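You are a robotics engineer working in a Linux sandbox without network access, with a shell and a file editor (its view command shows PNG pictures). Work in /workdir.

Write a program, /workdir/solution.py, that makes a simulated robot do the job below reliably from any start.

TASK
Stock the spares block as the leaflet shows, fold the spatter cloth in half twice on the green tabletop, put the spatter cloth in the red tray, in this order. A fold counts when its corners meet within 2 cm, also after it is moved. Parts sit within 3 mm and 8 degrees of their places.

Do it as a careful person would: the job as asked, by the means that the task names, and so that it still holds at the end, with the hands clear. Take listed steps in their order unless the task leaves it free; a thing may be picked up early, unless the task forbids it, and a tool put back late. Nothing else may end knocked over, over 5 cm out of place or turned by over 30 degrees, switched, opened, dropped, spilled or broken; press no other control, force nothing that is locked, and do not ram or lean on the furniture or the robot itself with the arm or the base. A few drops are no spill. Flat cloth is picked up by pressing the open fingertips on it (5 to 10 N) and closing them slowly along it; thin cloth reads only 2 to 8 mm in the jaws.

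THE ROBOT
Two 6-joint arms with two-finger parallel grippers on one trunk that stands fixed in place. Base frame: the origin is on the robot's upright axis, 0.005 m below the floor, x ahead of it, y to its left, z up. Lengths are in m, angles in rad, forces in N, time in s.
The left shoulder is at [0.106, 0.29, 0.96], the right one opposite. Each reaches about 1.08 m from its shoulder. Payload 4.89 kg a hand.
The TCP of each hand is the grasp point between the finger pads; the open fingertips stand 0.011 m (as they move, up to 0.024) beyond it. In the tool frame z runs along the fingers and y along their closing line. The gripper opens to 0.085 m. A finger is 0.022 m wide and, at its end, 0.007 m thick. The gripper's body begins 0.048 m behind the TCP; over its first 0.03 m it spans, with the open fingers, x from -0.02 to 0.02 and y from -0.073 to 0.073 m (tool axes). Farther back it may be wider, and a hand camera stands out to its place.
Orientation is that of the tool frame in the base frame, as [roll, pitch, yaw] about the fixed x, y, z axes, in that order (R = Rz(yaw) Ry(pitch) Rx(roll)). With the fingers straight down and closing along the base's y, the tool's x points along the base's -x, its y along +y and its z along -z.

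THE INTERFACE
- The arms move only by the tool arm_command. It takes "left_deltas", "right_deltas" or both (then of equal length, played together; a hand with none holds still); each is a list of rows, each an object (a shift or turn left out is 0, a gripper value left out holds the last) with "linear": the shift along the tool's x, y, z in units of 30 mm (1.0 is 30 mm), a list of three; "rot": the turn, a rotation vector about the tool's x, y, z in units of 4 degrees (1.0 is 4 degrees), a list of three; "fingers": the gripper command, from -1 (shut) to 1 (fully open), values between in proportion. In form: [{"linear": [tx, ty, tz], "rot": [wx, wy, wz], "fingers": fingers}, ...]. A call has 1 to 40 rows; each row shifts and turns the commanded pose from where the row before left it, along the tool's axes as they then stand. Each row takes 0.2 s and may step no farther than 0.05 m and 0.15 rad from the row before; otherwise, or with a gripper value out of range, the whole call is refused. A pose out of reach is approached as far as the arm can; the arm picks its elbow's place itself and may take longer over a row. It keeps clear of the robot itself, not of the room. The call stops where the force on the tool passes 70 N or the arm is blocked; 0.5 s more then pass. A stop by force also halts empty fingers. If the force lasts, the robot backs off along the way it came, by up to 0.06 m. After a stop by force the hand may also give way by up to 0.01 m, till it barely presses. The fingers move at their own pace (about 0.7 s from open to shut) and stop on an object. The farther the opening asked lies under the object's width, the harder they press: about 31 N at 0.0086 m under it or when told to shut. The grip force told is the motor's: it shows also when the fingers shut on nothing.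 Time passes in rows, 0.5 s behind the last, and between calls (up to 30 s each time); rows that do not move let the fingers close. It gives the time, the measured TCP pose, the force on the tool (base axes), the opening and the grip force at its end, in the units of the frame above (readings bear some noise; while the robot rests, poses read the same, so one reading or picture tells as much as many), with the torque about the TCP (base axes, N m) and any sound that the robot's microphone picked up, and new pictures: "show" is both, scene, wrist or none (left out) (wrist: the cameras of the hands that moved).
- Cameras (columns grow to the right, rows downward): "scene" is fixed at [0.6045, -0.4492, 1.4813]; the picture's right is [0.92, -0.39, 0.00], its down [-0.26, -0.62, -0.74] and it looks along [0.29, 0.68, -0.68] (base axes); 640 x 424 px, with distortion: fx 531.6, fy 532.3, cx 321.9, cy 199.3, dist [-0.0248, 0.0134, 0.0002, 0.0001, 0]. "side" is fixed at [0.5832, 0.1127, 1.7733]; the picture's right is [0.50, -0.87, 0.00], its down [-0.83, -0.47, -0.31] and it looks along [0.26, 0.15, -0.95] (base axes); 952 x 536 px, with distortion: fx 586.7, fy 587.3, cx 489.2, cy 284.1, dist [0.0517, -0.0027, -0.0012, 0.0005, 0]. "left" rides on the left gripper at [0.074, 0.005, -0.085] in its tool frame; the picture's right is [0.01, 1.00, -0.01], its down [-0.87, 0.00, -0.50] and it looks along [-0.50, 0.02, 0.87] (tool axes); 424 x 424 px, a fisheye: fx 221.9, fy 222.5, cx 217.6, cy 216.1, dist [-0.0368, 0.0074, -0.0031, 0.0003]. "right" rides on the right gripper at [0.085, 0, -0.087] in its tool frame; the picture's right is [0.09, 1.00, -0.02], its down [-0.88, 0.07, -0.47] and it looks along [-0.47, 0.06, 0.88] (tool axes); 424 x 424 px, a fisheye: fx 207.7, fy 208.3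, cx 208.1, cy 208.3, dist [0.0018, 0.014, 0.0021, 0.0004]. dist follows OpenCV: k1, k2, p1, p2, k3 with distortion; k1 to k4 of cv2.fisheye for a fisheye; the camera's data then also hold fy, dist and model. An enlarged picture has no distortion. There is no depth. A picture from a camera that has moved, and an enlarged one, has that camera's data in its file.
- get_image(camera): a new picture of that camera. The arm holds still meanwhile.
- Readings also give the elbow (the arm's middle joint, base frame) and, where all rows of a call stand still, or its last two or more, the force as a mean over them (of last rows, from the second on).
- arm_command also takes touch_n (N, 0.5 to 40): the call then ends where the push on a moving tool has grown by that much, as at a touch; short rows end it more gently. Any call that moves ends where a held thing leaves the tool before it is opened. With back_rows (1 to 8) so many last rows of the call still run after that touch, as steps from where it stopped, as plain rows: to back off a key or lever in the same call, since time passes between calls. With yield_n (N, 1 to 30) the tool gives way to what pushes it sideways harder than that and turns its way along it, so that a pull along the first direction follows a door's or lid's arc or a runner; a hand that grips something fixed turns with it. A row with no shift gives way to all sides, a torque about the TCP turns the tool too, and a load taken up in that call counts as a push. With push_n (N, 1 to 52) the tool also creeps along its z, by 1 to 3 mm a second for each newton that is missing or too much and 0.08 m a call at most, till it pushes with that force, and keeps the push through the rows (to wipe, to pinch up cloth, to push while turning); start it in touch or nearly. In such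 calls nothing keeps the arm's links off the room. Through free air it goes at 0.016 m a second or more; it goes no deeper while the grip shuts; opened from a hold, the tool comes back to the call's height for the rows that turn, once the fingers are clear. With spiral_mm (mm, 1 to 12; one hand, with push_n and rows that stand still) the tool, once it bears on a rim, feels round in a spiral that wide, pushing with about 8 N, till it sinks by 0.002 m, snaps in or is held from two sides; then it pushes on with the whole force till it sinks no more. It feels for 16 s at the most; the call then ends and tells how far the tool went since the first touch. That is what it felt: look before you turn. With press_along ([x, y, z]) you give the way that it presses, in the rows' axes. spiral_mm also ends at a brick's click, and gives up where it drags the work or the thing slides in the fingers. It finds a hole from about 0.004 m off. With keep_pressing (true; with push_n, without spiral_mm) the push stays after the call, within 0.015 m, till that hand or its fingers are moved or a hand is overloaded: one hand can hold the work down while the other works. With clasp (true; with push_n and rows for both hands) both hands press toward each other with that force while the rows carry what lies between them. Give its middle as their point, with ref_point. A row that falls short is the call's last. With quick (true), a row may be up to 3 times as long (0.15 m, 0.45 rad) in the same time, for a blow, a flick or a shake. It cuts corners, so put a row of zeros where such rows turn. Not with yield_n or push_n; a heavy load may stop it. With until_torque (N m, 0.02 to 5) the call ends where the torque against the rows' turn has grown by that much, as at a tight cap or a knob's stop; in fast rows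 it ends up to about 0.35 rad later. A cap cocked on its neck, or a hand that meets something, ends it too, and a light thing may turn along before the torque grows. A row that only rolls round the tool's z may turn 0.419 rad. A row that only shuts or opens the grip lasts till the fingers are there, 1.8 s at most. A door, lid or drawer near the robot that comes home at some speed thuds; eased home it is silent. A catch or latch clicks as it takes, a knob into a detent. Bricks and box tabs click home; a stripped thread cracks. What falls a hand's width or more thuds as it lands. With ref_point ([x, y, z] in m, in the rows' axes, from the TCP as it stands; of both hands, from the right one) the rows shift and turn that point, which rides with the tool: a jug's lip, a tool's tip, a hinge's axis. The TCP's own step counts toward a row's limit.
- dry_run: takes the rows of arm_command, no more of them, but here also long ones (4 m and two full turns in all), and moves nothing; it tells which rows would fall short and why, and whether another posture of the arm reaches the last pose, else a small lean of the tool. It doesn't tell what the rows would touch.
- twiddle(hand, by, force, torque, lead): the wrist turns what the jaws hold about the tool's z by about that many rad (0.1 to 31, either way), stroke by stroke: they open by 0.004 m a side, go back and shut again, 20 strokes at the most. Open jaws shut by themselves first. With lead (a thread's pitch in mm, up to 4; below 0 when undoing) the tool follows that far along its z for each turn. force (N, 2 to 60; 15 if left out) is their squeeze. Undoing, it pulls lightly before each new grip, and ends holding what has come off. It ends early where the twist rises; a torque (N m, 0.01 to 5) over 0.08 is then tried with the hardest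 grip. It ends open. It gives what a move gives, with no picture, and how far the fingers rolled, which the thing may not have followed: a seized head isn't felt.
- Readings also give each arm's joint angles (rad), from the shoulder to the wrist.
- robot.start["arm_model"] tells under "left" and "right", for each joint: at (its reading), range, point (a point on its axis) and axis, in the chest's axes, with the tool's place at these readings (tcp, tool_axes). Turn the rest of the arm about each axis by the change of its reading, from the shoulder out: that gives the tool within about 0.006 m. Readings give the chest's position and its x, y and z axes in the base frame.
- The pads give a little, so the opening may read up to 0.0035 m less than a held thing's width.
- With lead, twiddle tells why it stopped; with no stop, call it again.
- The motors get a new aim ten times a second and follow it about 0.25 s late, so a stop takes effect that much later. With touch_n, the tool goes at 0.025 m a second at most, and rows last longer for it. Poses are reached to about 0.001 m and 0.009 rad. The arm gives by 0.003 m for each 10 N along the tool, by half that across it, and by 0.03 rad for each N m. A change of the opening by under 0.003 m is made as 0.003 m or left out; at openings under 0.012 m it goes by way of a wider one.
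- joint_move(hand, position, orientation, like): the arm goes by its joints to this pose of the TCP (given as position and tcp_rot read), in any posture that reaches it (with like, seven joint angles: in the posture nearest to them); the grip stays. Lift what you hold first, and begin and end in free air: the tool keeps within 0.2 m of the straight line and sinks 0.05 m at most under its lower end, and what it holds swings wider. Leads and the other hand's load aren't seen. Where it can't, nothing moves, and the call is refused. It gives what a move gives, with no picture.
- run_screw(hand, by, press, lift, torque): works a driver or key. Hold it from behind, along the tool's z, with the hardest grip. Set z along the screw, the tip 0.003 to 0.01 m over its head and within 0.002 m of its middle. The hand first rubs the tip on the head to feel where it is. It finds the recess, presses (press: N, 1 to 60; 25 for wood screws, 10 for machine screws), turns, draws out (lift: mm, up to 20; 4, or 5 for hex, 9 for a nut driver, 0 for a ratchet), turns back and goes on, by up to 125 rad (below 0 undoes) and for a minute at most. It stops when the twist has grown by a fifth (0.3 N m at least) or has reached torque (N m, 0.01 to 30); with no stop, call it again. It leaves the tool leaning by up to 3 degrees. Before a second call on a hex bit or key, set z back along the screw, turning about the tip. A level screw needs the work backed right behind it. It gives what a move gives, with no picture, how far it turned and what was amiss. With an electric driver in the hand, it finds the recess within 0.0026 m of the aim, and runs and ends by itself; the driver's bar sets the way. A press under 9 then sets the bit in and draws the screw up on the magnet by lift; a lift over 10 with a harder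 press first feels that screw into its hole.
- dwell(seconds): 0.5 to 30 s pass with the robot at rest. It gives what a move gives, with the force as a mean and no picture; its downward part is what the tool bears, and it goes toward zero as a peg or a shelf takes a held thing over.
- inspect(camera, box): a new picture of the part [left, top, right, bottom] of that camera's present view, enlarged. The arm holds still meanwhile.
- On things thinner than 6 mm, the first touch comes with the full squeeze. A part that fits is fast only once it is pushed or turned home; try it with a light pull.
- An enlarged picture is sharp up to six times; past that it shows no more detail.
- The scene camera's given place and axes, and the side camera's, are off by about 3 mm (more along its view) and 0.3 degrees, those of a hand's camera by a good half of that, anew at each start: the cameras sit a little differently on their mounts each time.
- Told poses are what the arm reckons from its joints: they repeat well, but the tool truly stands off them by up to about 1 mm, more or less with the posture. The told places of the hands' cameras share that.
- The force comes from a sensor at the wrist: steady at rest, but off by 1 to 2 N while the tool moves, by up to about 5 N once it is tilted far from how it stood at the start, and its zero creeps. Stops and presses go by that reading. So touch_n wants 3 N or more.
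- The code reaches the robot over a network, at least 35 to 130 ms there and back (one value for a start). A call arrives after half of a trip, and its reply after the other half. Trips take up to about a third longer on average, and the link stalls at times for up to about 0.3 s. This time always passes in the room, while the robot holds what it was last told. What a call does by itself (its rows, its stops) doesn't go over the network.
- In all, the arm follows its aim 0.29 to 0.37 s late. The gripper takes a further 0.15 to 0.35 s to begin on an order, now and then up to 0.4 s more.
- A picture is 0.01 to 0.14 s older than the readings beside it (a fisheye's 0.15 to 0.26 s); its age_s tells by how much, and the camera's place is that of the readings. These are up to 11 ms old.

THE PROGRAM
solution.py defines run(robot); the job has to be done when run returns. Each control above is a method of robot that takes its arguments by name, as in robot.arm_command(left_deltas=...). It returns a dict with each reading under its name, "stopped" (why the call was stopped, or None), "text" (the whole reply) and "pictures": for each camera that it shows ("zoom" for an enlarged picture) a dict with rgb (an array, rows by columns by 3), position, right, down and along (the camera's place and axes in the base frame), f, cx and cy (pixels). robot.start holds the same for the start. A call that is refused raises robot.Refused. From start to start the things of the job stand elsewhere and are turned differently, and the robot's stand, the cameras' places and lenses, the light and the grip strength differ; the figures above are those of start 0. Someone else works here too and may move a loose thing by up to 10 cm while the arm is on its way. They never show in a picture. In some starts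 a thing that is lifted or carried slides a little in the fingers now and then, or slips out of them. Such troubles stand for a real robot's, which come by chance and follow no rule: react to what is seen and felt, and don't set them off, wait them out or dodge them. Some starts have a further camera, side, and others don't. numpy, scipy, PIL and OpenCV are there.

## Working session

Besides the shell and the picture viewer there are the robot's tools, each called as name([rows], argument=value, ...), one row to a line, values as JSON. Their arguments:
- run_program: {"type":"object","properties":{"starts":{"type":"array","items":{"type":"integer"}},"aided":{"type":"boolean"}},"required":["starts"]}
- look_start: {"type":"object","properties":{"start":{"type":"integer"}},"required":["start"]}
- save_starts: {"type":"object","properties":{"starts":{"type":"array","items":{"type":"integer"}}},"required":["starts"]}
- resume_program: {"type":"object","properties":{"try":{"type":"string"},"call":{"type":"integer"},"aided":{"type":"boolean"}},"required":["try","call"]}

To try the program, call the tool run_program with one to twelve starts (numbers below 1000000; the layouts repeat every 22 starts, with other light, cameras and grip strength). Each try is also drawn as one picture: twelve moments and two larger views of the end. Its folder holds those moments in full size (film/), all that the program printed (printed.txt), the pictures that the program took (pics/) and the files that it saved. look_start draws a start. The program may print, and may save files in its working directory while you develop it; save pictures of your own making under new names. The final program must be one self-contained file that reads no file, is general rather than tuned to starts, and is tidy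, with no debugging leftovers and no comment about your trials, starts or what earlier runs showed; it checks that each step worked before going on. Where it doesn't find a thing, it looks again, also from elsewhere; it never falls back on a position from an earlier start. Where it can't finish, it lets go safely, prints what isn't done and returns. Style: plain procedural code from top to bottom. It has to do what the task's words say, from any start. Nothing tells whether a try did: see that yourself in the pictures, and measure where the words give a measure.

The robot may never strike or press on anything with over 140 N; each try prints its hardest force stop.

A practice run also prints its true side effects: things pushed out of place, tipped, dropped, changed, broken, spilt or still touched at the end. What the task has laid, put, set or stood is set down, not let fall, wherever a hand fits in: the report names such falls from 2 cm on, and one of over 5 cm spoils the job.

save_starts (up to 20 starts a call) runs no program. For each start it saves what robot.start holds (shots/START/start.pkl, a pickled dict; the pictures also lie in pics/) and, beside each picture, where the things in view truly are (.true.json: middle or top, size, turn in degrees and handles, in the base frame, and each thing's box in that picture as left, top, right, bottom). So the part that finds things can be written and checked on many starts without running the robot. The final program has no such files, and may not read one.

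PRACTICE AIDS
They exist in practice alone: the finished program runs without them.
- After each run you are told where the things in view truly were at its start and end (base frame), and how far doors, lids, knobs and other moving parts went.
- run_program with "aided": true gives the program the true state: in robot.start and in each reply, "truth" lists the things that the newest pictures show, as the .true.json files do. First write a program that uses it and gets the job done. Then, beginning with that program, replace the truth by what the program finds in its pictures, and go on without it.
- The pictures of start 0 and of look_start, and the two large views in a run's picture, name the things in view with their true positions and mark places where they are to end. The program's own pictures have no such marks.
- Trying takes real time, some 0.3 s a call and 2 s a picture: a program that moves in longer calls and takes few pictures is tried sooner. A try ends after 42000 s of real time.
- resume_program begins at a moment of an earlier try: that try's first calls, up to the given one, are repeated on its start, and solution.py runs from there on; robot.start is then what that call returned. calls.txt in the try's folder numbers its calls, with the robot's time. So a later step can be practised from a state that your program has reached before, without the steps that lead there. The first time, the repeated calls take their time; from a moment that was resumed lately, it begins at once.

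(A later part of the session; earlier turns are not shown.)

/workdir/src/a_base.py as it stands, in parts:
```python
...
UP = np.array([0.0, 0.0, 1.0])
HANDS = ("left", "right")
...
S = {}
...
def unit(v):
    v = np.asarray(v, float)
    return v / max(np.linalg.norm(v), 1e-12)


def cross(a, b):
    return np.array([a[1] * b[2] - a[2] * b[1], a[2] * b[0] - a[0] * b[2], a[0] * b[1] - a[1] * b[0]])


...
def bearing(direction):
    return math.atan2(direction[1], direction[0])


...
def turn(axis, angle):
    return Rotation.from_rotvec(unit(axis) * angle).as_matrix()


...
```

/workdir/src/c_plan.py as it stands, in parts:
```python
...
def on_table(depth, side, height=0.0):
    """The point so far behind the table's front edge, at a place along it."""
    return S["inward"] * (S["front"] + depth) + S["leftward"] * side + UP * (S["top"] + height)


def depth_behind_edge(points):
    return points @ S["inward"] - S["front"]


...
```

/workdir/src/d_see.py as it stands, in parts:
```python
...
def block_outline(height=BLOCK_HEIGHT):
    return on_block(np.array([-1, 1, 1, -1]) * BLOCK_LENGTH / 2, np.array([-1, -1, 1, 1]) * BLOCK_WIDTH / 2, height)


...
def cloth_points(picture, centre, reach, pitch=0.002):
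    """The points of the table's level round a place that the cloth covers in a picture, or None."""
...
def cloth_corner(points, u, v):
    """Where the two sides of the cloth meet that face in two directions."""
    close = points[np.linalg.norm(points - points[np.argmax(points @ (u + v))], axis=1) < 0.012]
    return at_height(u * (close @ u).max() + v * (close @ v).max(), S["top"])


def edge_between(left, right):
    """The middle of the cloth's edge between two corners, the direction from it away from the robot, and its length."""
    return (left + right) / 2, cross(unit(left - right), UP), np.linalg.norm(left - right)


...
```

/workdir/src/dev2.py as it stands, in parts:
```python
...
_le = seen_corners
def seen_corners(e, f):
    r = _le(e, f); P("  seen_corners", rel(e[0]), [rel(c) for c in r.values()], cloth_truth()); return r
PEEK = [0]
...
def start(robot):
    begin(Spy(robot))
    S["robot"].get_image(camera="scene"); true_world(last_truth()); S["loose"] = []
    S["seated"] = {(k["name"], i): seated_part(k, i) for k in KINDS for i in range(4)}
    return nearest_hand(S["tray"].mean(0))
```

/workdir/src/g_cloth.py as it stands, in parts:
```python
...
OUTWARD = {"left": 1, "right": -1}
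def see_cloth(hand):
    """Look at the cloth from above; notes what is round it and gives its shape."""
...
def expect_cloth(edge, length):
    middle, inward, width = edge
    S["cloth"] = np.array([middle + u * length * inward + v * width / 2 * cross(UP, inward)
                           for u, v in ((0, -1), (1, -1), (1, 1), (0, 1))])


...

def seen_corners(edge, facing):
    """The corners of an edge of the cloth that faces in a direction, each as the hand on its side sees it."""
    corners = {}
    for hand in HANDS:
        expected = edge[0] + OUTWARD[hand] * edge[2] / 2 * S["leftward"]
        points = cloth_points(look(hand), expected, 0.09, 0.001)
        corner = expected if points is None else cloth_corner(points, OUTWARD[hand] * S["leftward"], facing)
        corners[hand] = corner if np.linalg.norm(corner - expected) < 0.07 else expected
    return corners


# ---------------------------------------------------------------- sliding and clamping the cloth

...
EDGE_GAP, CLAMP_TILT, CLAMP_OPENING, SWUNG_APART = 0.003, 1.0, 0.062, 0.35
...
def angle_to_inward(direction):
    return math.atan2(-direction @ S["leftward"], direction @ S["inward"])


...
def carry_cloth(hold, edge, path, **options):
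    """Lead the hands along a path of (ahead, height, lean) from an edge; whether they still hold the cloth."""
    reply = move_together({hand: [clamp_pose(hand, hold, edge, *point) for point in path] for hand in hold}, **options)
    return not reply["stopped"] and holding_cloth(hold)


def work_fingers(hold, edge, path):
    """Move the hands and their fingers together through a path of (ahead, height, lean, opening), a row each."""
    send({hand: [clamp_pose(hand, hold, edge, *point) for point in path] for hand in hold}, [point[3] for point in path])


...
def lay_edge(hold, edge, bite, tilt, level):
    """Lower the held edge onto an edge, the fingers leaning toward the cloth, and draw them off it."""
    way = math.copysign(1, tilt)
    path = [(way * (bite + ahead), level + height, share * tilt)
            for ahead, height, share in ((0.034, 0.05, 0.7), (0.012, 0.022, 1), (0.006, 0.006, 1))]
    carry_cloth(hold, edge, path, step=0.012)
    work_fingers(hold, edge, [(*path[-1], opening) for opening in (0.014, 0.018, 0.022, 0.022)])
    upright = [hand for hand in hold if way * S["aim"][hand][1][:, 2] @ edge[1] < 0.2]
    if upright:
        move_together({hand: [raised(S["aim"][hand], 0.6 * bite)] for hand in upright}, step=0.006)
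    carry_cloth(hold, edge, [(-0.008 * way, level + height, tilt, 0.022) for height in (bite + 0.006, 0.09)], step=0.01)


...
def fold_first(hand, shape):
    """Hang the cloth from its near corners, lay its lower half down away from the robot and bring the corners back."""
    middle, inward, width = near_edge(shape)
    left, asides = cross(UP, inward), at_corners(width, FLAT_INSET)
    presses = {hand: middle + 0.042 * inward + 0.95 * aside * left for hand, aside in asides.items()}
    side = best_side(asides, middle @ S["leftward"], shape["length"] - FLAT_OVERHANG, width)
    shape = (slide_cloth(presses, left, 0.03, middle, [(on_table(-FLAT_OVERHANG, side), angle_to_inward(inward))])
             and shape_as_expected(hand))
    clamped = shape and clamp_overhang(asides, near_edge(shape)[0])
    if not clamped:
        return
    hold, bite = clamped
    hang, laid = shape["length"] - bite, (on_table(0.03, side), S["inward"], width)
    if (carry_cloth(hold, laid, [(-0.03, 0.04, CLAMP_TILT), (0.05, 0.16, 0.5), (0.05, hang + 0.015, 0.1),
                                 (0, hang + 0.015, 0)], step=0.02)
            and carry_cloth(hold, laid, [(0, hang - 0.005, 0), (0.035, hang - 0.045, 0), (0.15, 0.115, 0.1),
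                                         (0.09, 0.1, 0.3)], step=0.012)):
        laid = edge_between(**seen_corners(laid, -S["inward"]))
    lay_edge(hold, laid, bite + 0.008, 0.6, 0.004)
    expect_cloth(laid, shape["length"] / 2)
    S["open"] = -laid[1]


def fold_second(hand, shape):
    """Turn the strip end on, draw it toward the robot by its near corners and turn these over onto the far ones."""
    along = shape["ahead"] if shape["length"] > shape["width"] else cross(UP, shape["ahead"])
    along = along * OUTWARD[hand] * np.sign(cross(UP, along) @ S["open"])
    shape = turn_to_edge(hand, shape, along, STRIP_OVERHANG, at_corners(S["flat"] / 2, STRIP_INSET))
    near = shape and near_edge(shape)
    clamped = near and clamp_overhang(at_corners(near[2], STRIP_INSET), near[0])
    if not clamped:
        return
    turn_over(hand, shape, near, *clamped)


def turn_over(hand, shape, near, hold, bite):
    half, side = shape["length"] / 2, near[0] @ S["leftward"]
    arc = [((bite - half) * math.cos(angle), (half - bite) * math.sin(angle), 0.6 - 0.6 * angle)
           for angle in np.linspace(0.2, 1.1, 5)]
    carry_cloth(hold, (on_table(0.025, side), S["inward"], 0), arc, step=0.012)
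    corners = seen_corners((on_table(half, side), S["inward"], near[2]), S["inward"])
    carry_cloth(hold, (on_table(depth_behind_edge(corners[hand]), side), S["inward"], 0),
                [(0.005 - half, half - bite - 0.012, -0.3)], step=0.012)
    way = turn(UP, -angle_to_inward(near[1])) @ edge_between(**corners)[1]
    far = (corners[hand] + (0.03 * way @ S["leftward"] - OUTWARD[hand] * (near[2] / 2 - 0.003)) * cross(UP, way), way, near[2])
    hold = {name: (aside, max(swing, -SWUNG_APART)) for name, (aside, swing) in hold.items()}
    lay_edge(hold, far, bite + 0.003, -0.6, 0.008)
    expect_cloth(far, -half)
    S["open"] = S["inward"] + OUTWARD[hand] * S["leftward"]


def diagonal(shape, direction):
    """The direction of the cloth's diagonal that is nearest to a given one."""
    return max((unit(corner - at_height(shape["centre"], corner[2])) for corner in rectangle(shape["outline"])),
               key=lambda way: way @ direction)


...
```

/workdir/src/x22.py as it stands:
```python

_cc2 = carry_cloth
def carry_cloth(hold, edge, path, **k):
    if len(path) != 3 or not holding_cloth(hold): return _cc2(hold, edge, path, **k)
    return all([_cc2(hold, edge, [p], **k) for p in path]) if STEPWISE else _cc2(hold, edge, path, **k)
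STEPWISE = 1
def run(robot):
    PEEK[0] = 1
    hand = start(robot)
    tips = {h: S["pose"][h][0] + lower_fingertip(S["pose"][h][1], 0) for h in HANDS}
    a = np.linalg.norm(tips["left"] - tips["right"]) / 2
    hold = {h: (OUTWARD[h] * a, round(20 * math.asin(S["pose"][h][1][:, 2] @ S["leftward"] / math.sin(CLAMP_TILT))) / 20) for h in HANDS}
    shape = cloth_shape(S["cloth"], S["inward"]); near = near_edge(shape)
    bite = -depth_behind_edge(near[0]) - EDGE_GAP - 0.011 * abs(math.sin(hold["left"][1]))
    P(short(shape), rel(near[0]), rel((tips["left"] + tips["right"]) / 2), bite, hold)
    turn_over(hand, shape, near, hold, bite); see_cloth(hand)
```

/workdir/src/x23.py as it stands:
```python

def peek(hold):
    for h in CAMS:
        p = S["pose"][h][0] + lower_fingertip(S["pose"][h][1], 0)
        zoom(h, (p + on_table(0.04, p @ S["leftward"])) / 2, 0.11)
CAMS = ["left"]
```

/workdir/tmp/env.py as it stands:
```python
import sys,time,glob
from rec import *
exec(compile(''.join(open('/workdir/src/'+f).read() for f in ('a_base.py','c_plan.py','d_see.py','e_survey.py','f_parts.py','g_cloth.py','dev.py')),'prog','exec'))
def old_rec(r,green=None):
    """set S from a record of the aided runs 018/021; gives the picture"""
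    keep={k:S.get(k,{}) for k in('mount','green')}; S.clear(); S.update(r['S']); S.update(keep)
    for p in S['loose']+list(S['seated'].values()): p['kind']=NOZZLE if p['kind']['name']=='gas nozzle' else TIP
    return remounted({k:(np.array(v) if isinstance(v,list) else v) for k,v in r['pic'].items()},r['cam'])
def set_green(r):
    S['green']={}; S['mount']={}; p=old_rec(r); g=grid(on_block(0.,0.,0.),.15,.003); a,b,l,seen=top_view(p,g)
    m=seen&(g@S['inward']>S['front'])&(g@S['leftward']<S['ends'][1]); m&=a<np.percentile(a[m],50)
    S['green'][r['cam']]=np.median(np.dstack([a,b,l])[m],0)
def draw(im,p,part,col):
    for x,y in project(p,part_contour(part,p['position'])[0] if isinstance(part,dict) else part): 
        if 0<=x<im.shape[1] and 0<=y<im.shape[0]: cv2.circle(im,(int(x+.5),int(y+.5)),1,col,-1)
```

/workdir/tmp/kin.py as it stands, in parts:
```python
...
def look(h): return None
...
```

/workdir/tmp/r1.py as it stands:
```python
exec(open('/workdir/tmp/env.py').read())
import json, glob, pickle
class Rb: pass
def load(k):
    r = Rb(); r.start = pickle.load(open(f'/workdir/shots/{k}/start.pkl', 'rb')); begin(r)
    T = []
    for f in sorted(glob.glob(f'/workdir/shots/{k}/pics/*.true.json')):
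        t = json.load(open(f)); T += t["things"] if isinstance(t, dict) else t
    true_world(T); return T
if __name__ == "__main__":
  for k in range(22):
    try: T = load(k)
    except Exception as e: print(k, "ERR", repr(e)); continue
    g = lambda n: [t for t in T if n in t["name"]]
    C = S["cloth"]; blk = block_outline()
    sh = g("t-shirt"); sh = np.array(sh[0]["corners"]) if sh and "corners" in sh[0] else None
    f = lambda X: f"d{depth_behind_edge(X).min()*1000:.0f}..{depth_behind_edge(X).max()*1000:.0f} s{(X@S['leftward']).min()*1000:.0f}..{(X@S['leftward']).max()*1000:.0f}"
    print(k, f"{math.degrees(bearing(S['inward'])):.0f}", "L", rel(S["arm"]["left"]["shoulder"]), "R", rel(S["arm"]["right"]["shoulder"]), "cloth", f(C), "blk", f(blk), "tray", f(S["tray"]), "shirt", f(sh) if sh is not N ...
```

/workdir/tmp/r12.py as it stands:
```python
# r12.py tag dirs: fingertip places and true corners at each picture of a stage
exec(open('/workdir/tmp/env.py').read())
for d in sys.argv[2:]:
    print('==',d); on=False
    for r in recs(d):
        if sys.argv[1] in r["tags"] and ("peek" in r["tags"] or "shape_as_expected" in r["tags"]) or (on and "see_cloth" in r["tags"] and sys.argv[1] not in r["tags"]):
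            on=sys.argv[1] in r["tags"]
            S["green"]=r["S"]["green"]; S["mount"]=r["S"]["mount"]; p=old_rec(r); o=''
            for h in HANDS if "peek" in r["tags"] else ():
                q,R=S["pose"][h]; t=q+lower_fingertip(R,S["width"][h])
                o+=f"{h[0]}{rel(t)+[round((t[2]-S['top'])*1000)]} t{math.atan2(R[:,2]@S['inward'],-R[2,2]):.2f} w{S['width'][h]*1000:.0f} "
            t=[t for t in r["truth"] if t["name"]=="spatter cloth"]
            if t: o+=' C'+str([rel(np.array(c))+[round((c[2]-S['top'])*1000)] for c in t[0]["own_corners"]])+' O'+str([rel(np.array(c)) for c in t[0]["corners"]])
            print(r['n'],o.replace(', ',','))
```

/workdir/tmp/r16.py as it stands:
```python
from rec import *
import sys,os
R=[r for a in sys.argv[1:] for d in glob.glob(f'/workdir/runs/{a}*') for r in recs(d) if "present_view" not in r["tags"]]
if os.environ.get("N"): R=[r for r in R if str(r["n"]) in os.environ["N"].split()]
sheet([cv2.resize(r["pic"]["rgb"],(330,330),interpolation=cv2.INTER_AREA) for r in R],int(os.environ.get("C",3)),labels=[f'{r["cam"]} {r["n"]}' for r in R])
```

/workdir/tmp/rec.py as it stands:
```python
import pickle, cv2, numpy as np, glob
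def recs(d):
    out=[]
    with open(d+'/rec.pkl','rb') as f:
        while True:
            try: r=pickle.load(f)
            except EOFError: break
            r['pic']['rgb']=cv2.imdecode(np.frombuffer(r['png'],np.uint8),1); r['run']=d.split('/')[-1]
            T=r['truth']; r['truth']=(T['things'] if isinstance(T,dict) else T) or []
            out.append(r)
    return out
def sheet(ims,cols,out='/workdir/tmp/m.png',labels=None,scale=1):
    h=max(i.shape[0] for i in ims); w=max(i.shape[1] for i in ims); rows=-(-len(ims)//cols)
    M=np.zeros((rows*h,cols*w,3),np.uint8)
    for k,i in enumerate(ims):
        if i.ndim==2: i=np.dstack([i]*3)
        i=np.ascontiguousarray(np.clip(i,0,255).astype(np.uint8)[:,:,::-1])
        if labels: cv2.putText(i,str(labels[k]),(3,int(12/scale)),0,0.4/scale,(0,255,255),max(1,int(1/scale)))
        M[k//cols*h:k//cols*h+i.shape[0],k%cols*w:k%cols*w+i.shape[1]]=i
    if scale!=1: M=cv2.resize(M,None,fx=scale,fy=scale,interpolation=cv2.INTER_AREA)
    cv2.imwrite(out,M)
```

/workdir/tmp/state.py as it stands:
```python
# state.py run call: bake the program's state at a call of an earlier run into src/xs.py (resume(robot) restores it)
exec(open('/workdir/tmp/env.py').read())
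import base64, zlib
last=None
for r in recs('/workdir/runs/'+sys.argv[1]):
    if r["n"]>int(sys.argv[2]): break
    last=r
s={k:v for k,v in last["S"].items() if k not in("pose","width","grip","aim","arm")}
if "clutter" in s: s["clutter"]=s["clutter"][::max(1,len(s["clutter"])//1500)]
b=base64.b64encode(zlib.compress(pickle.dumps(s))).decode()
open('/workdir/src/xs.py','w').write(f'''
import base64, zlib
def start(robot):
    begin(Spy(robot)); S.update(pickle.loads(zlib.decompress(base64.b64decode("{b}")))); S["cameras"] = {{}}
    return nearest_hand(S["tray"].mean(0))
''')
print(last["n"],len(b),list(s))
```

View /workdir/tmp/m.png

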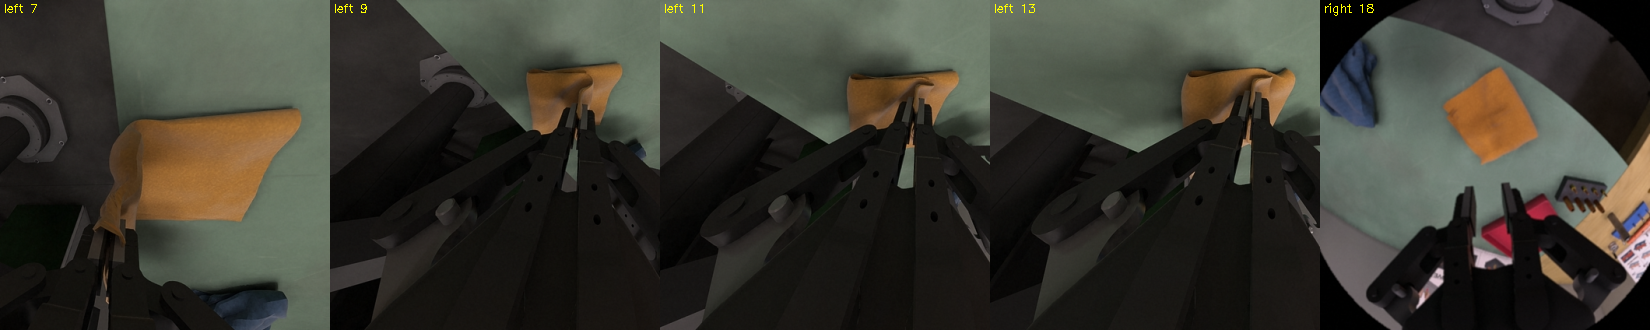

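```bash
cd /workdir/tmp; cat > q1.py <<'E'
__name__="x"; exec(open('r1.py').read())
for k in range(22):
    load(k)
    o=''
    for h in HANDS:
        s=S["arm"][h]["shoulder"]; o+=f" {h[0]}{[round(depth_behind_edge(s)*1000),round(s@S['leftward']*1000)]}"
    b=block_outline(); t=S["tray"]
    print(k,round(math.degrees(bearing(S["inward"]))),o,'blk d',round(depth_behind_edge(b).min()*1000),'s',round((b@S["leftward"]).min()*1000),'tray d',round(depth_behind_edge(t).min()*1000),'s',round((t@S["leftward"]).min()*1000), 'cloth s',round(S["cloth"].mean(0)@S["leftward"]*1000))
print(S["arm"]["left"])
import pickle
st=pickle.load(open('/workdir/shots/0/start.pkl','rb')); print(st["arm_model"]["left"]["range"])
E
python q1.py
```

```text
0 -3  l[-571, 423] r[-527, -416] blk d 107 s 383 tray d 241 s 314 cloth s 119
1 -39  l[-792, 364] r[-263, -289] blk d 21 s 566 tray d 239 s 372 cloth s 203
2 -38  l[-816, 368] r[-299, -294] blk d 90 s 332 tray d 202 s 270 cloth s 93
3 -6  l[-602, 424] r[-514, -412] blk d 101 s 368 tray d 216 s 303 cloth s 125
4 -5  l[-579, 424] r[-506, -413] blk d 106 s 389 tray d 250 s 255 cloth s 105
5 -41  l[-845, 356] r[-294, -278] blk d 73 s 309 tray d 231 s 246 cloth s 61
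6 3  l[-519, 416] r[-563, -422] blk d 91 s 399 tray d 227 s 275 cloth s 122
7 3  l[-537, 416] r[-581, -422] blk d 92 s 384 tray d 223 s 291 cloth s 125
8 0  l[-638, 420] r[-638, -420] blk d 100 s 417 tray d 215 s 348 cloth s 152
9 -47  l[-850, 330] r[-236, -243] blk d 121 s 447 tray d 227 s 342 cloth s 174
10 -44  l[-831, 344] r[-248, -261] blk d 97 s 428 tray d 199 s 362 cloth s 189
11 -1  l[-568, 421] r[-553, -419] blk d 99 s 355 tray d 208 s 249 cloth s 88
12 -44  l[-826, 344] r[-242, -261] blk d 106 s 465 tray d 260 s 406 cloth s 213
13 0  l[-517, 420] r[-517, -420] blk d 101 s 347 tray d 267 s 321 cloth s 76
14 -42  l[-840, 352] r[-278, -272] blk d 117 s 393 tray d 241 s 332 cloth s 151
15 -46  l[-834, 335] r[-230, -248] blk d 104 s 312 tray d 218 s 298 cloth s 72
16 -1  l[-524, 421] r[-509, -419] blk d 105 s 370 tray d 238 s 337 cloth s 138
17 -4  l[-572, 423] r[-513, -415] blk d 126 s 363 tray d 226 s 297 cloth s 121
18 -6  l[-602, 424] r[-514, -412] blk d 80 s 394 tray d 244 s 321 cloth s 119
19 7  l[-502, 410] r[-605, -424] blk d 138 s 354 tray d 269 s 273 cloth s 86
20 -42  l[-844, 352] r[-282, -272] blk d 103 s 407 tray d 218 s 308 cloth s 120
21 -50  l[-865, 316] r[-221, -224] blk d 36 s 435 tray d 215 s 355 cloth s 214
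{'shoulder': array([0.0598, 0.42  , 0.96  ]), 'upper': np.float64(0.4250526904417871), 'fore': np.float64(0.3920402778926197), 'offset': np.float64(-0.13402219), 'wrist': np.float64(0.10002437000000002), 'tool': np.float64(0.24210573000000002), 'bend': [-1.15192, 4.76475], 'roll': 3.05433}
[[-2.96706, 2.96706], [-1.65806, 1.95477], [0.0, 0.0], [0.03491, 2.86234], [-1.15192, 4.76475], [-2.96706, 2.96706], [-3.05433, 3.05433]]
```

```bash
cd /workdir; cp src/g_cloth.py tmp/g_cloth_turn.py; python - <<'E'
p='/workdir/src/g_cloth.py'; s=open(p).read()
a=s.index('def turn_over'); b=s.index('def diagonal')
s=s[:a]+'''def turn_over(hand, shape, near, hold, bite):
    hang, half = shape["length"] - 0.014 - bite, shape["length"] / 2 - 0.005
    laid = (on_table(0.03, near[0] @ S["leftward"]), S["inward"], near[2])
    carry_cloth(hold, laid, [(-0.03, 0.04, CLAMP_TILT), (0.05, 0.16, 0.5), (0.05, hang + 0.025, 0.1), (-0.02, hang + 0.025, 0)], step=0.02)
    carry_cloth(hold, laid, [(-0.02, hang + 0.005, 0), (0.03, hang - 0.02, 0), (0.11, hang - 0.09, 0)], step=0.012)
    carry_cloth(hold, laid, [(half, hang - half, 0.2), (half - 0.04, hang - half - 0.03, 0.4)], step=0.012)
    corners = seen_corners(laid, -S["inward"])
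    way = turn(UP, -angle_to_inward(near[1])) @ edge_between(**corners)[1]
    way = turn(UP, angle_to_inward(near[1])) @ edge_between(**corners)[1]
    laid = (corners[hand] - OUTWARD[hand] * (near[2] / 2 - 0.003) * cross(UP, way), way, near[2])
    lay_edge(hold, laid, bite + 0.008, 0.6, 0.008)
    expect_cloth(laid, half)
    S["open"] = OUTWARD[hand] * S["leftward"] - S["inward"]


'''+s[b:]
s=s.replace('''    way = turn(UP, -angle_to_inward(near[1])) @ edge_between(**corners)[1]\n''','')
open(p,'w').write(s)
E
sed -i 's/^STEPWISE = 1/STEPWISE = 0/' src/x22.py; sed -i 's/^CAMS = .*/CAMS = ["left", "right"]/' src/x23.py
./mk dev2 xs x22 x23
```

```text
(no output)
```

resume_program(try="053_start130", call=258, aided=true)

```text
start 130: the program ran to its end; ended at 552 s after 20 calls; force stops 0; side effects: none; picture: runs/057_start130/film.png
truly, at the start (base frame, m): spares block middle [0.898, -0.146, 0.767], turned -116.0 degrees; gas nozzle middle [0.838, -0.044, 0.769], turned -120.0 degrees; contact tip middle [0.76, -0.191, 0.75], turned 43.0 degrees; gas nozzle middle [0.816, -0.138, 0.769], turned -116.0 degrees; contact tip middle [0.744, -0.296, 0.75], turned 49.0 degrees; gas nozzle middle [0.736, -0.144, 0.769], turned 33.0 degrees; contact tip middle [0.82, -0.242, 0.75], turned 49.0 degrees; gas nozzle middle [0.999, -0.095, 0.769], turned 75.0 degrees; contact tip middle [0.743, -0.239, 0.75], turned 36.0 degrees; spatter cloth middle [0.676, -0.446, 0.746], its own corners [[0.66, -0.245, 0.746], [0.473, -0.451, 0.747], [0.701, -0.636, 0.746], [0.863, -0.451, 0.746]], 96% lying open; green tabletop top [0.538, -0.833, 0.745], turned -132.0 degrees; red tray top [1.004, -0.313, 0.749], turned -156.0 degrees; blue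 work t-shirt middle [0.382, -0.733, 0.767], its own corners (two of the hem, then the upper outer ends) [[0.57, -0.636, 0.746], [0.419, -0.688, 0.746], [0.445, -0.835, 0.757], [0.523, -0.69, 0.761]], the middle of its top edge [0.284, -0.862, 0.786], 23% lying open; water bottle middle [0.847, 0.201, 0.881], turned 61.0 degrees
truly, at the end (base frame, m): spares block middle [0.895, -0.143, 0.767], turned -114.0 degrees; gas nozzle middle [0.905, -0.169, 0.791], turned -76.0 degrees; contact tip middle [0.885, -0.118, 0.777], turned 60.0 degrees; gas nozzle middle [0.921, -0.134, 0.791], turned -42.0 degrees; contact tip middle [0.853, -0.189, 0.777], turned 106.0 degrees; gas nozzle middle [0.889, -0.205, 0.791], turned 82.0 degrees; contact tip middle [0.901, -0.082, 0.777], turned 45.0 degrees; gas nozzle middle [0.937, -0.098, 0.791], turned 96.0 degrees; contact tip middle [0.869, -0.153, 0.777], turned 90.0 degrees; spatter cloth middle [0.676, -0.348, 0.751], its own corners [[0.59, -0.333, 0.757], [0.591, -0.353, 0.746], [0.58, -0.337, 0.746], [0.583, -0.337, 0.751]], 27% lying open; green tabletop top [0.538, -0.833, 0.745], turned -132.0 degrees; red tray top [1.004, -0.313, 0.749], turned -156.0 degrees; red tray middle [1.004, -0.313, 0.763], turned -156.0 degrees
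```

```bash
cd /workdir/tmp; python r12.py turn_over ../runs/057* | cut -d' ' -f2- | uniq -w 30 | cut -c1-175; grep seen_c ../runs/057*/log.txt | cut -c1-60; sed -i 's/(330,330)/(int(os.environ.get("W",330)),)*2/' r16.py; W=250 C=4 python r16.py 057
```

```text
../runs/057_start130
l[10,227,282] t0.12 w3 r[9,131,282] t-0.03 w3  C[[14,117,304],[31,135,28],[30,132,28],[13,112,298]] O[[21,106],[59,262],[11,248],[14,106]]
l[138,226,167] t0.46 w3 r[138,130,169] t-0.03 w3  C[[142,116,191],[63,138,2],[42,140,2],[142,111,185]] O[[148,102],[167,259],[70,278],[42,140]]
l[127,226,90] t0.37 w3 r[127,129,89] t0.37 w3  C[[122,116,112],[62,137,2],[43,143,2],[124,110,106]] O[[186,100],[206,256],[74,280],[43,143]]
l[88,254,15] t0.51 w3 r[73,159,14] t0.60 w3  C[[61,147,35],[63,136,2],[44,141,2],[64,142,30]] O[[165,108],[196,262],[74,283],[44,141]]
 C[[51,151,13],[65,137,2],[46,141,2],[48,143,7]] O[[174,106],[202,261],[75,283],[46,141]]
  seen_corners [30, 178] [[65, 278], [42, 143]] TRUE [[122,1
```

View /workdir/tmp/m.png

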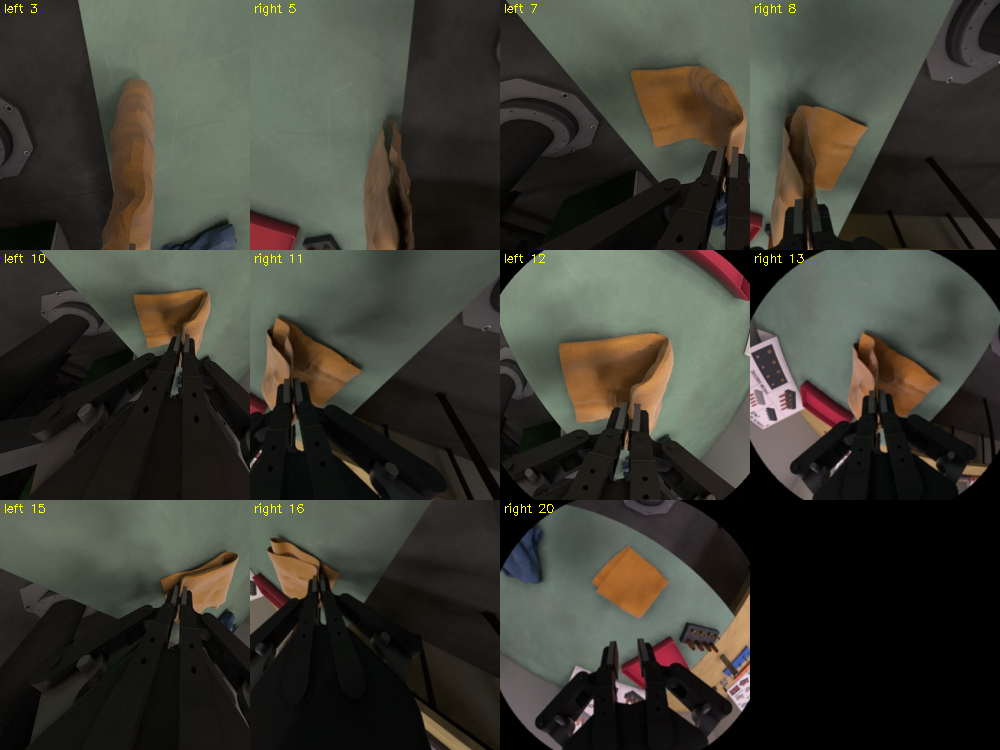

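```bash
cd /workdir; cp tmp/g_cloth_turn.py src/g_cloth.py; python - <<'E'
p='/workdir/src/g_cloth.py'; s=open(p).read()
s=s.replace('along = along * OUTWARD[hand] * np.sign(cross(UP, along) @ S["open"])','along = -along * OUTWARD[hand] * np.sign(cross(UP, along) @ S["open"])')
a=s.index('def seen_corners'); b=s.index('# ---------------------------------------------------------------- sliding and clamping')
s=s[:a]+'''def seen_corners(edge, facing, pictures):
    """The left and the right corner of an edge of the cloth that faces in a direction, each from its picture."""
    corners = []
    for outward, picture in zip((S["leftward"], -S["leftward"]), pictures):
        expected = edge[0] + edge[2] / 2 * outward
        points = cloth_points(picture, expected, 0.09, 0.001)
        corner = expected if points is None else cloth_corner(points, outward, facing)
        corners.append(corner if np.linalg.norm(corner - expected) < 0.07 else expected)
    return corners


'''+s[b:]
s=s.replace('edge_between(**seen_corners(laid, -S["inward"]))','edge_between(*seen_corners(laid, -S["inward"], map(look, HANDS)))')
a=s.index('def turn_over'); b=s.index('def diagonal')
s=s[:a]+'''def turn_over(hand, shape, near, hold, bite):
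    half, side = shape["length"] / 2, near[0] @ S["leftward"]
    arc = [((bite - half) * math.cos(angle), (half - bite) * math.sin(angle), 0.6 - 0.6 * angle)
           for angle in np.linspace(0.2, 1.1, 5)]
    carry_cloth(hold, (on_table(0.022, side), S["inward"], 0), arc, step=0.012)
    corners = seen_corners((on_table(half, side), S["inward"], near[2]), S["inward"], [look(hand)] * 2)
    corner = corners[hand == "left"]
    carry_cloth(hold, (on_table(depth_behind_edge(corner), side), S["inward"], 0),
                [(0.005 - half, half - bite - 0.012, -0.3)], step=0.012)
    way = turn(UP, -angle_to_inward(near[1])) @ edge_between(*corners)[1]
    far = (corner + (0.03 * way @ S["leftward"] + OUTWARD[hand] * (near[2] / 2 - 0.003)) * cross(UP, way), way, near[2])
    hold = {name: (aside, max(swing, -SWUNG_APART)) for name, (aside, swing) in hold.items()}
    lay_edge(hold, far, bite + 0.003, -0.6, 0.008)
    expect_cloth(far, -half)
    S["open"] = S["inward"] - OUTWARD[hand] * S["leftward"]


'''+s[b:]
open(p,'w').write(s)
E
sed -i 's/def seen_corners(e, f):/def seen_corners(e, f, p):/; s/_le(e, f)/_le(e, f, p)/' src/dev2.py
cat > src/x18.py <<'E'

def run(robot):
    PEEK[0] = 1
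    hand = start(robot)
    fold_second(hand, see_cloth(hand)); see_cloth(hand)
E
grep see_cloth runs/053_start130/log.txt | cut -c1-70; cd tmp; python state.py 053_start130 243 | cut -c1-20; cd ..; ./mk dev2 xs x18 x23
```

```text
207 390 see_cloth (right) -> [193, 121]@0.1 307x279 f0.96 TRUE [[43,26
215 416 see_cloth (right) -> [194, 124]@0.3 307x279 f0.95 TRUE [[43,26
226 440 see_cloth (right) -> [131, 173]@-0.1 308x285 f0.95 TRUE [[-17,
243 484 see_cloth (right) -> [105, 172]@-0.3 154x289 f0.96 TRUE [[45,3
253 505 see_cloth (right) -> [121, 170]@-1.0 289x155 f0.96 TRUE [[-21,
271 546 see_cloth (right) -> [121, 195]@-21.8 151x178 f0.90 TRUE [[178
243 13124 ['mount', 
```

resume_program(try="053_start130", call=242, aided=true)

```text
start 130: the program crashed; ended at 530 s after 22 calls; force stops 0; side effects: kit cloth is still touched; picture: runs/058_start130/film.png
truly, at the start (base frame, m): spares block middle [0.898, -0.146, 0.767], turned -116.0 degrees; gas nozzle middle [0.838, -0.044, 0.769], turned -120.0 degrees; contact tip middle [0.76, -0.191, 0.75], turned 43.0 degrees; gas nozzle middle [0.816, -0.138, 0.769], turned -116.0 degrees; contact tip middle [0.744, -0.296, 0.75], turned 49.0 degrees; gas nozzle middle [0.736, -0.144, 0.769], turned 33.0 degrees; contact tip middle [0.82, -0.242, 0.75], turned 49.0 degrees; gas nozzle middle [0.999, -0.095, 0.769], turned 75.0 degrees; contact tip middle [0.743, -0.239, 0.75], turned 36.0 degrees; spatter cloth middle [0.676, -0.446, 0.746], its own corners [[0.66, -0.245, 0.746], [0.473, -0.451, 0.747], [0.701, -0.636, 0.746], [0.863, -0.451, 0.746]], 96% lying open; green tabletop top [0.538, -0.833, 0.745], turned -132.0 degrees; red tray top [1.004, -0.313, 0.749], turned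 -156.0 degrees; blue work t-shirt middle [0.382, -0.733, 0.767], its own corners (two of the hem, then the upper outer ends) [[0.57, -0.636, 0.746], [0.419, -0.688, 0.746], [0.445, -0.835, 0.757], [0.523, -0.69, 0.761]], the middle of its top edge [0.284, -0.862, 0.786], 23% lying open; water bottle middle [0.847, 0.201, 0.881], turned 61.0 degrees
truly, at the end (base frame, m): spares block middle [0.895, -0.143, 0.767], turned -114.0 degrees; gas nozzle middle [0.905, -0.169, 0.791], turned -76.0 degrees; contact tip middle [0.885, -0.118, 0.777], turned 60.0 degrees; gas nozzle middle [0.921, -0.134, 0.791], turned -42.0 degrees; contact tip middle [0.853, -0.189, 0.777], turned 106.0 degrees; gas nozzle middle [0.889, -0.205, 0.791], turned 82.0 degrees; contact tip middle [0.901, -0.082, 0.777], turned 45.0 degrees; gas nozzle middle [0.937, -0.098, 0.791], turned 96.0 degrees; contact tip middle [0.869, -0.153, 0.777], turned 90.0 degrees; spatter cloth middle [0.58, -0.306, 0.784], its own corners [[0.709, -0.334, 0.75], [0.584, -0.22, 0.879], [0.586, -0.216, 0.873], [0.707, -0.327, 0.746]], 33% lying open; green tabletop top [0.538, -0.833, 0.745], turned -132.0 degrees; red tray top [1.004, -0.313, 0.749], turned -156.0 degrees
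Traceback (most recent call last):
  File "solution.py", line 1881, in run
    fold_second(hand, see_cloth(hand)); see_cloth(hand)
    ~~~~~~~~~~~^^^^^^^^^^^^^^^^^^^^^^^
  File "solution.py", line 1629, in fold_second
    turn_over(hand, shape, near, *clamped)
    ~~~~~~~~~^^^^^^^^^^^^^^^^^^^^^^^^^^^^^
  File "solution.py", line 1637, in turn_over
    corners = seen_corners((on_table(half, side), S["inward"], near[2]), S["inward"], [look(hand)] * 2)
  File "solution.py", line 1848, in seen_corners
    r = _le(e, f, p); P("  seen_corners", rel(e[0]), [rel(c) for c in r.values()], cloth_truth()); return r
                                                                      ^^^^^^^^
AttributeError: 'list' object has no attribute 'values'
```

```bash
cd /workdir/tmp; python r12.py turn_over ../runs/058* | cut -d' ' -f2- | uniq -w 30 | cut -c1-175; grep seen_c ../runs/058*/log.txt | cut -c1-60; sed -i 's/^if os.environ.get("N")/R=R[-int(os.environ.get("LAST",99)):]\nif os.environ.get("N")/' r16.py; LAST=8 W=250 C=4 python r16.py 058
```

```text
../runs/058_start130
l[-33,216,107] t-0.09 w3 r[-32,120,110] t-0.09 w3  C[[139,230,6],[-30,230,135],[-31,235,129],[133,234,2]] O[[-29,95],[141,98],[139,230],[-34,238]]
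```

View /workdir/tmp/m.png

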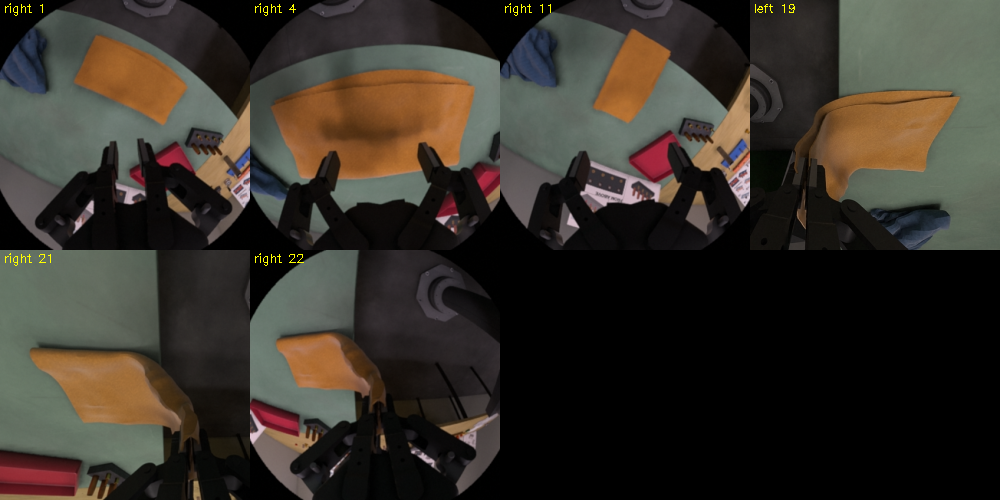

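```bash
cd /workdir; sed -i 's/for c in r.values()\]/for c in r]/' src/dev2.py; ./mk dev2 xs x18 x23
```

```text
(no output)
```

resume_program(try="053_start130", call=242, aided=true)

```text
start 130: the program ran to its end; ended at 548 s after 33 calls; force stops 0; side effects: none; picture: runs/059_start130/film.png
truly, at the start (base frame, m): spares block middle [0.898, -0.146, 0.767], turned -116.0 degrees; gas nozzle middle [0.838, -0.044, 0.769], turned -120.0 degrees; contact tip middle [0.76, -0.191, 0.75], turned 43.0 degrees; gas nozzle middle [0.816, -0.138, 0.769], turned -116.0 degrees; contact tip middle [0.744, -0.296, 0.75], turned 49.0 degrees; gas nozzle middle [0.736, -0.144, 0.769], turned 33.0 degrees; contact tip middle [0.82, -0.242, 0.75], turned 49.0 degrees; gas nozzle middle [0.999, -0.095, 0.769], turned 75.0 degrees; contact tip middle [0.743, -0.239, 0.75], turned 36.0 degrees; spatter cloth middle [0.676, -0.446, 0.746], its own corners [[0.66, -0.245, 0.746], [0.473, -0.451, 0.747], [0.701, -0.636, 0.746], [0.863, -0.451, 0.746]], 96% lying open; green tabletop top [0.538, -0.833, 0.745], turned -132.0 degrees; red tray top [1.004, -0.313, 0.749], turned -156.0 degrees; blue work t-shirt middle [0.382, -0.733, 0.767], its own corners (two of the hem, then the upper outer ends) [[0.57, -0.636, 0.746], [0.419, -0.688, 0.746], [0.445, -0.835, 0.757], [0.523, -0.69, 0.761]], the middle of its top edge [0.284, -0.862, 0.786], 23% lying open; water bottle middle [0.847, 0.201, 0.881], turned 61.0 degrees
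truly, at the end (base frame, m): spares block middle [0.895, -0.143, 0.767], turned -114.0 degrees; gas nozzle middle [0.905, -0.169, 0.791], turned -76.0 degrees; contact tip middle [0.885, -0.118, 0.777], turned 60.0 degrees; gas nozzle middle [0.921, -0.134, 0.791], turned -42.0 degrees; contact tip middle [0.853, -0.189, 0.777], turned 106.0 degrees; gas nozzle middle [0.889, -0.205, 0.791], turned 82.0 degrees; contact tip middle [0.901, -0.082, 0.777], turned 45.0 degrees; gas nozzle middle [0.937, -0.098, 0.791], turned 96.0 degrees; contact tip middle [0.869, -0.153, 0.777], turned 90.0 degrees; spatter cloth middle [0.627, -0.349, 0.753], its own corners [[0.71, -0.354, 0.748], [0.727, -0.377, 0.746], [0.719, -0.354, 0.751], [0.708, -0.346, 0.746]], 27% lying open; green tabletop top [0.538, -0.833, 0.745], turned -132.0 degrees; red tray top [1.004, -0.313, 0.749], turned -156.0 degrees; red tray middle [1.004, -0.313, 0.763], turned -156.0 degrees
```

```bash
cd /workdir/tmp; python r12.py turn_over ../runs/059* | cut -d' ' -f2- | uniq -w 30 | cut -c1-175; grep seen_c ../runs/059*/log.txt | cut -c1-60; LAST=5 W=250 C=5 python r16.py 059
```

```text
../runs/059_start130
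l[-33,215,109] t-0.09 w3 r[-33,120,111] t-0.09 w3  C[[139,221,6],[-31,231,138],[-31,236,133],[133,225,2]] O[[132,88],[139,221],[-33,240],[-30,94]]
l[6,215,112] t-0.09 w3 r[6,121,112] t-0.32 w3  C[[139,221,6],[8,231,141],[9,236,136],[133,225,2]] O[[132,88],[139,221],[-13,238],[-9,94]]
l[114,206,14] t0.32 w3 r[118,112,15] t-0.63 w3  C[[151,216,7],[107,221,42],[109,226,37],[144,220,2]] O[[133,85],[151,216],[32,245],[19,103]]
 C[[153,216,4],[181,211,2],[160,222,7],[147,221,2]] O[[152,86],[181,211],[30,250],[14,108]]
  seen_corners [144, 168] [[144, 227], [146, 89]] TRUE [[139
```

View /workdir/tmp/m.png

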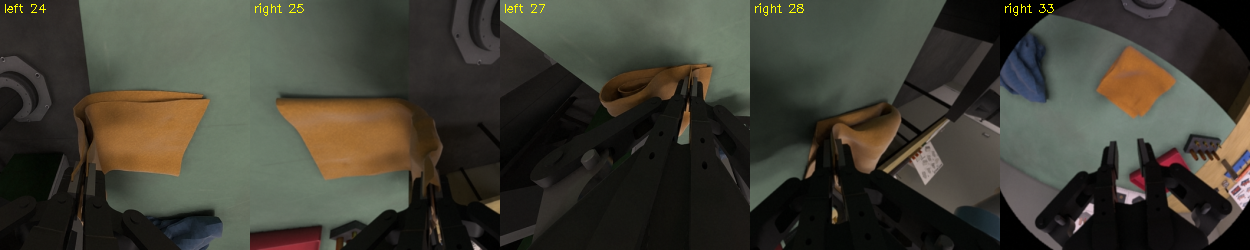

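```bash
cd /workdir; python - <<'E'
p='/workdir/src/g_cloth.py'; s=open(p).read()
s=s.replace('along = -along * OUTWARD[hand]','along = along * OUTWARD[hand]')
a=s.index('def turn_over'); b=s.index('def diagonal')
s=s[:a]+'''def turn_over(hand, shape, near, hold, bite):
    half, side, outward = shape["length"] / 2, near[0] @ S["leftward"], OUTWARD[hand] * (near[2] / 2 - 0.003)
    arc = [((bite - half) * math.cos(angle), (half - bite) * math.sin(angle), 0.6 - 0.6 * angle)
           for angle in np.linspace(0.2, 1.1, 5)]
    carry_cloth(hold, (on_table(0.025, side), S["inward"], 0), arc, step=0.012)
    corner = seen_corners((on_table(half, side), S["inward"], near[2]), S["inward"], [look(hand)] * 2)[hand == "right"]
    crease, height = (on_table(depth_behind_edge(corner) - half, side), S["inward"], 0), half - bite - 0.02
    carry_cloth(hold, crease, [(0.025, height, -0.35)], step=0.012)
    helper = {name: hold[name] for name in hold if name != hand}
    work_fingers(helper, crease, [(0.025, height, -0.35, 0.014)] * 3 + [(0.025 + 0.012 * k, height + 0.008 * k, -0.35, 0.014) for k in range(1, 7)])
    carry_cloth(helper, (crease[0] - 1.5 * outward * S["leftward"], S["inward"], 0), [(0.06, height + 0.1, 0, 0.014)])
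    hold = {hand: hold[hand]}
    peek(hold)
    corner = seen_corners((on_table(half, side), S["inward"], near[2]), S["inward"], [look(hand)] * 2)[hand == "right"]
    way = unit(corner - crease[0] - outward * S["leftward"])
    far = (corner - outward * cross(UP, way), way, near[2])
    lay_edge(hold, far, bite + 0.003, -0.6, 0.008)
    expect_cloth(far, -half)
    S["open"] = S["inward"] + OUTWARD[hand] * S["leftward"]


'''+s[b:]
s=s.replace("((0.034, 0.05, 0.7), (0.012, 0.022, 1), (0.006, 0.006, 1))","((0.04, 0.05, 0.7), (0.015, 0.022, 1), (0.006, 0.006, 1))")
open(p,'w').write(s)
E
sed -i 's/^CAMS = .*/CAMS = ["right"]/; s/^        zoom(h, (p + on_table(0.04, p @ S\["leftward"\])) \/ 2, 0.11)/        zoom("left", on_table(0.07, p @ S["leftward"] + 0.05) + 0.04 * UP, 0.12)/' src/x23.py;  sed -i 's/^STEPWISE = 0/STEPWISE = 1/' src/x22.py
cd tmp; python state.py 053_start130 260 >/dev/null; cd ..; ./mk dev2 xs x22 x23
```

```text
(no output)
```

resume_program(try="053_start130", call=258, aided=true)

```text
start 130: the program ran to its end; ended at 551 s after 20 calls; force stops 0; side effects: none; picture: runs/060_start130/film.png
truly, at the start (base frame, m): spares block middle [0.898, -0.146, 0.767], turned -116.0 degrees; gas nozzle middle [0.838, -0.044, 0.769], turned -120.0 degrees; contact tip middle [0.76, -0.191, 0.75], turned 43.0 degrees; gas nozzle middle [0.816, -0.138, 0.769], turned -116.0 degrees; contact tip middle [0.744, -0.296, 0.75], turned 49.0 degrees; gas nozzle middle [0.736, -0.144, 0.769], turned 33.0 degrees; contact tip middle [0.82, -0.242, 0.75], turned 49.0 degrees; gas nozzle middle [0.999, -0.095, 0.769], turned 75.0 degrees; contact tip middle [0.743, -0.239, 0.75], turned 36.0 degrees; spatter cloth middle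 [0.676, -0.446, 0.746], its own corners [[0.66, -0.245, 0.746], [0.473, -0.451, 0.747], [0.701, -0.636, 0.746], [0.863, -0.451, 0.746]], 96% lying open; green tabletop top [0.538, -0.833, 0.745], turned -132.0 degrees; red tray top [1.004, -0.313, 0.749], turned -156.0 degrees; blue work t-shirt middle [0.382, -0.733, 0.767], its own corners (two of the hem, then the upper outer ends) [[0.57, -0.636, 0.746], [0.419, -0.688, 0.746], [0.445, -0.835, 0.757], [0.523, -0.69, 0.761]], the middle of its top edge [0.284, -0.862, 0.786], 23% lying open; water bottle middle [0.847, 0.201, 0.881], turned 61.0 degrees
truly, at the end (base frame, m): spares block middle [0.895, -0.143, 0.767], turned -114.0 degrees; gas nozzle middle [0.905, -0.169, 0.791], turned -76.0 degrees; contact tip middle [0.885, -0.118, 0.777], turned 60.0 degrees; gas nozzle middle [0.921, -0.134, 0.791], turned -42.0 degrees; contact tip middle [0.853, -0.189, 0.777], turned 106.0 degrees; gas nozzle middle [0.889, -0.205, 0.791], turned 82.0 degrees; contact tip middle [0.901, -0.082, 0.777], turned 45.0 degrees; gas nozzle middle [0.937, -0.098, 0.791], turned 96.0 degrees; contact tip middle [0.869, -0.153, 0.777], turned 90.0 degrees; spatter cloth middle [0.628, -0.336, 0.752], its own corners [[0.633, -0.426, 0.75], [0.634, -0.426, 0.749], [0.629, -0.428, 0.748], [0.619, -0.427, 0.75]], 26% lying open; green tabletop top [0.538, -0.833, 0.745], turned -132.0 degrees; red tray top [1.004, -0.313, 0.749], turned -156.0 degrees; red tray middle [1.004, -0.313, 0.763], turned -156.0 degrees
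```

```bash
cd /workdir/tmp; python r12.py turn_over ../runs/060* | cut -d' ' -f2- | uniq -w 50 | cut -c1-175; LAST=8 W=250 C=4 python r16.py 060
```

```text
../runs/060_start130
l[-32,226,113] t-0.09 w3 r[-33,131,113] t-0.09 w3  C[[-30,117,136],[141,111,7],[138,106,5],[-30,112,130]] O[[-32,105],[138,106],[147,248],[-31,246]]
l[26,226,108] t0.01 w3 r[28,130,108] t-0.38 w3  C[[36,116,129],[139,111,7],[137,107,5],[35,111,124]] O[[137,107],[150,247],[17,257],[-9,103]]
l[61,331,209] t0.27 w14 r[28,130,108] t-0.38 w3  C[[37,115,129],[141,111,7],[138,106,5],[35,111,124]] O[[138,106],[150,247],[16,255],[-8,101]]
l[62,331,209] t0.27 w14 r[87,128,57] t-0.44 w3  C[[97,113,77],[141,111,7],[138,106,5],[95,109,72]] O[[138,106],[150,247],[17,254],[-3,102]]
l[62,331,209] t0.27 w14 r[112,128,29] t-0.63 w3  C[[125,113,47],[141,111,7],[139,106,5],[121,109,43]] O[[139,106],[150,247],[19,254],[6,102]]
l[62,331,209] t0.27 w14 r[121,127,13] t-0.63 w3  C[[134,113,30],[146,112,5],[144,108,2],[131,108,26]] O[[11,98],[144,108],[149,248],[20,248]]
 C[[145,111,6],[146,112,5],[143,107,4],[135,101,6]] O[[11,98],[143,107],[149,248],[18,250]]
```

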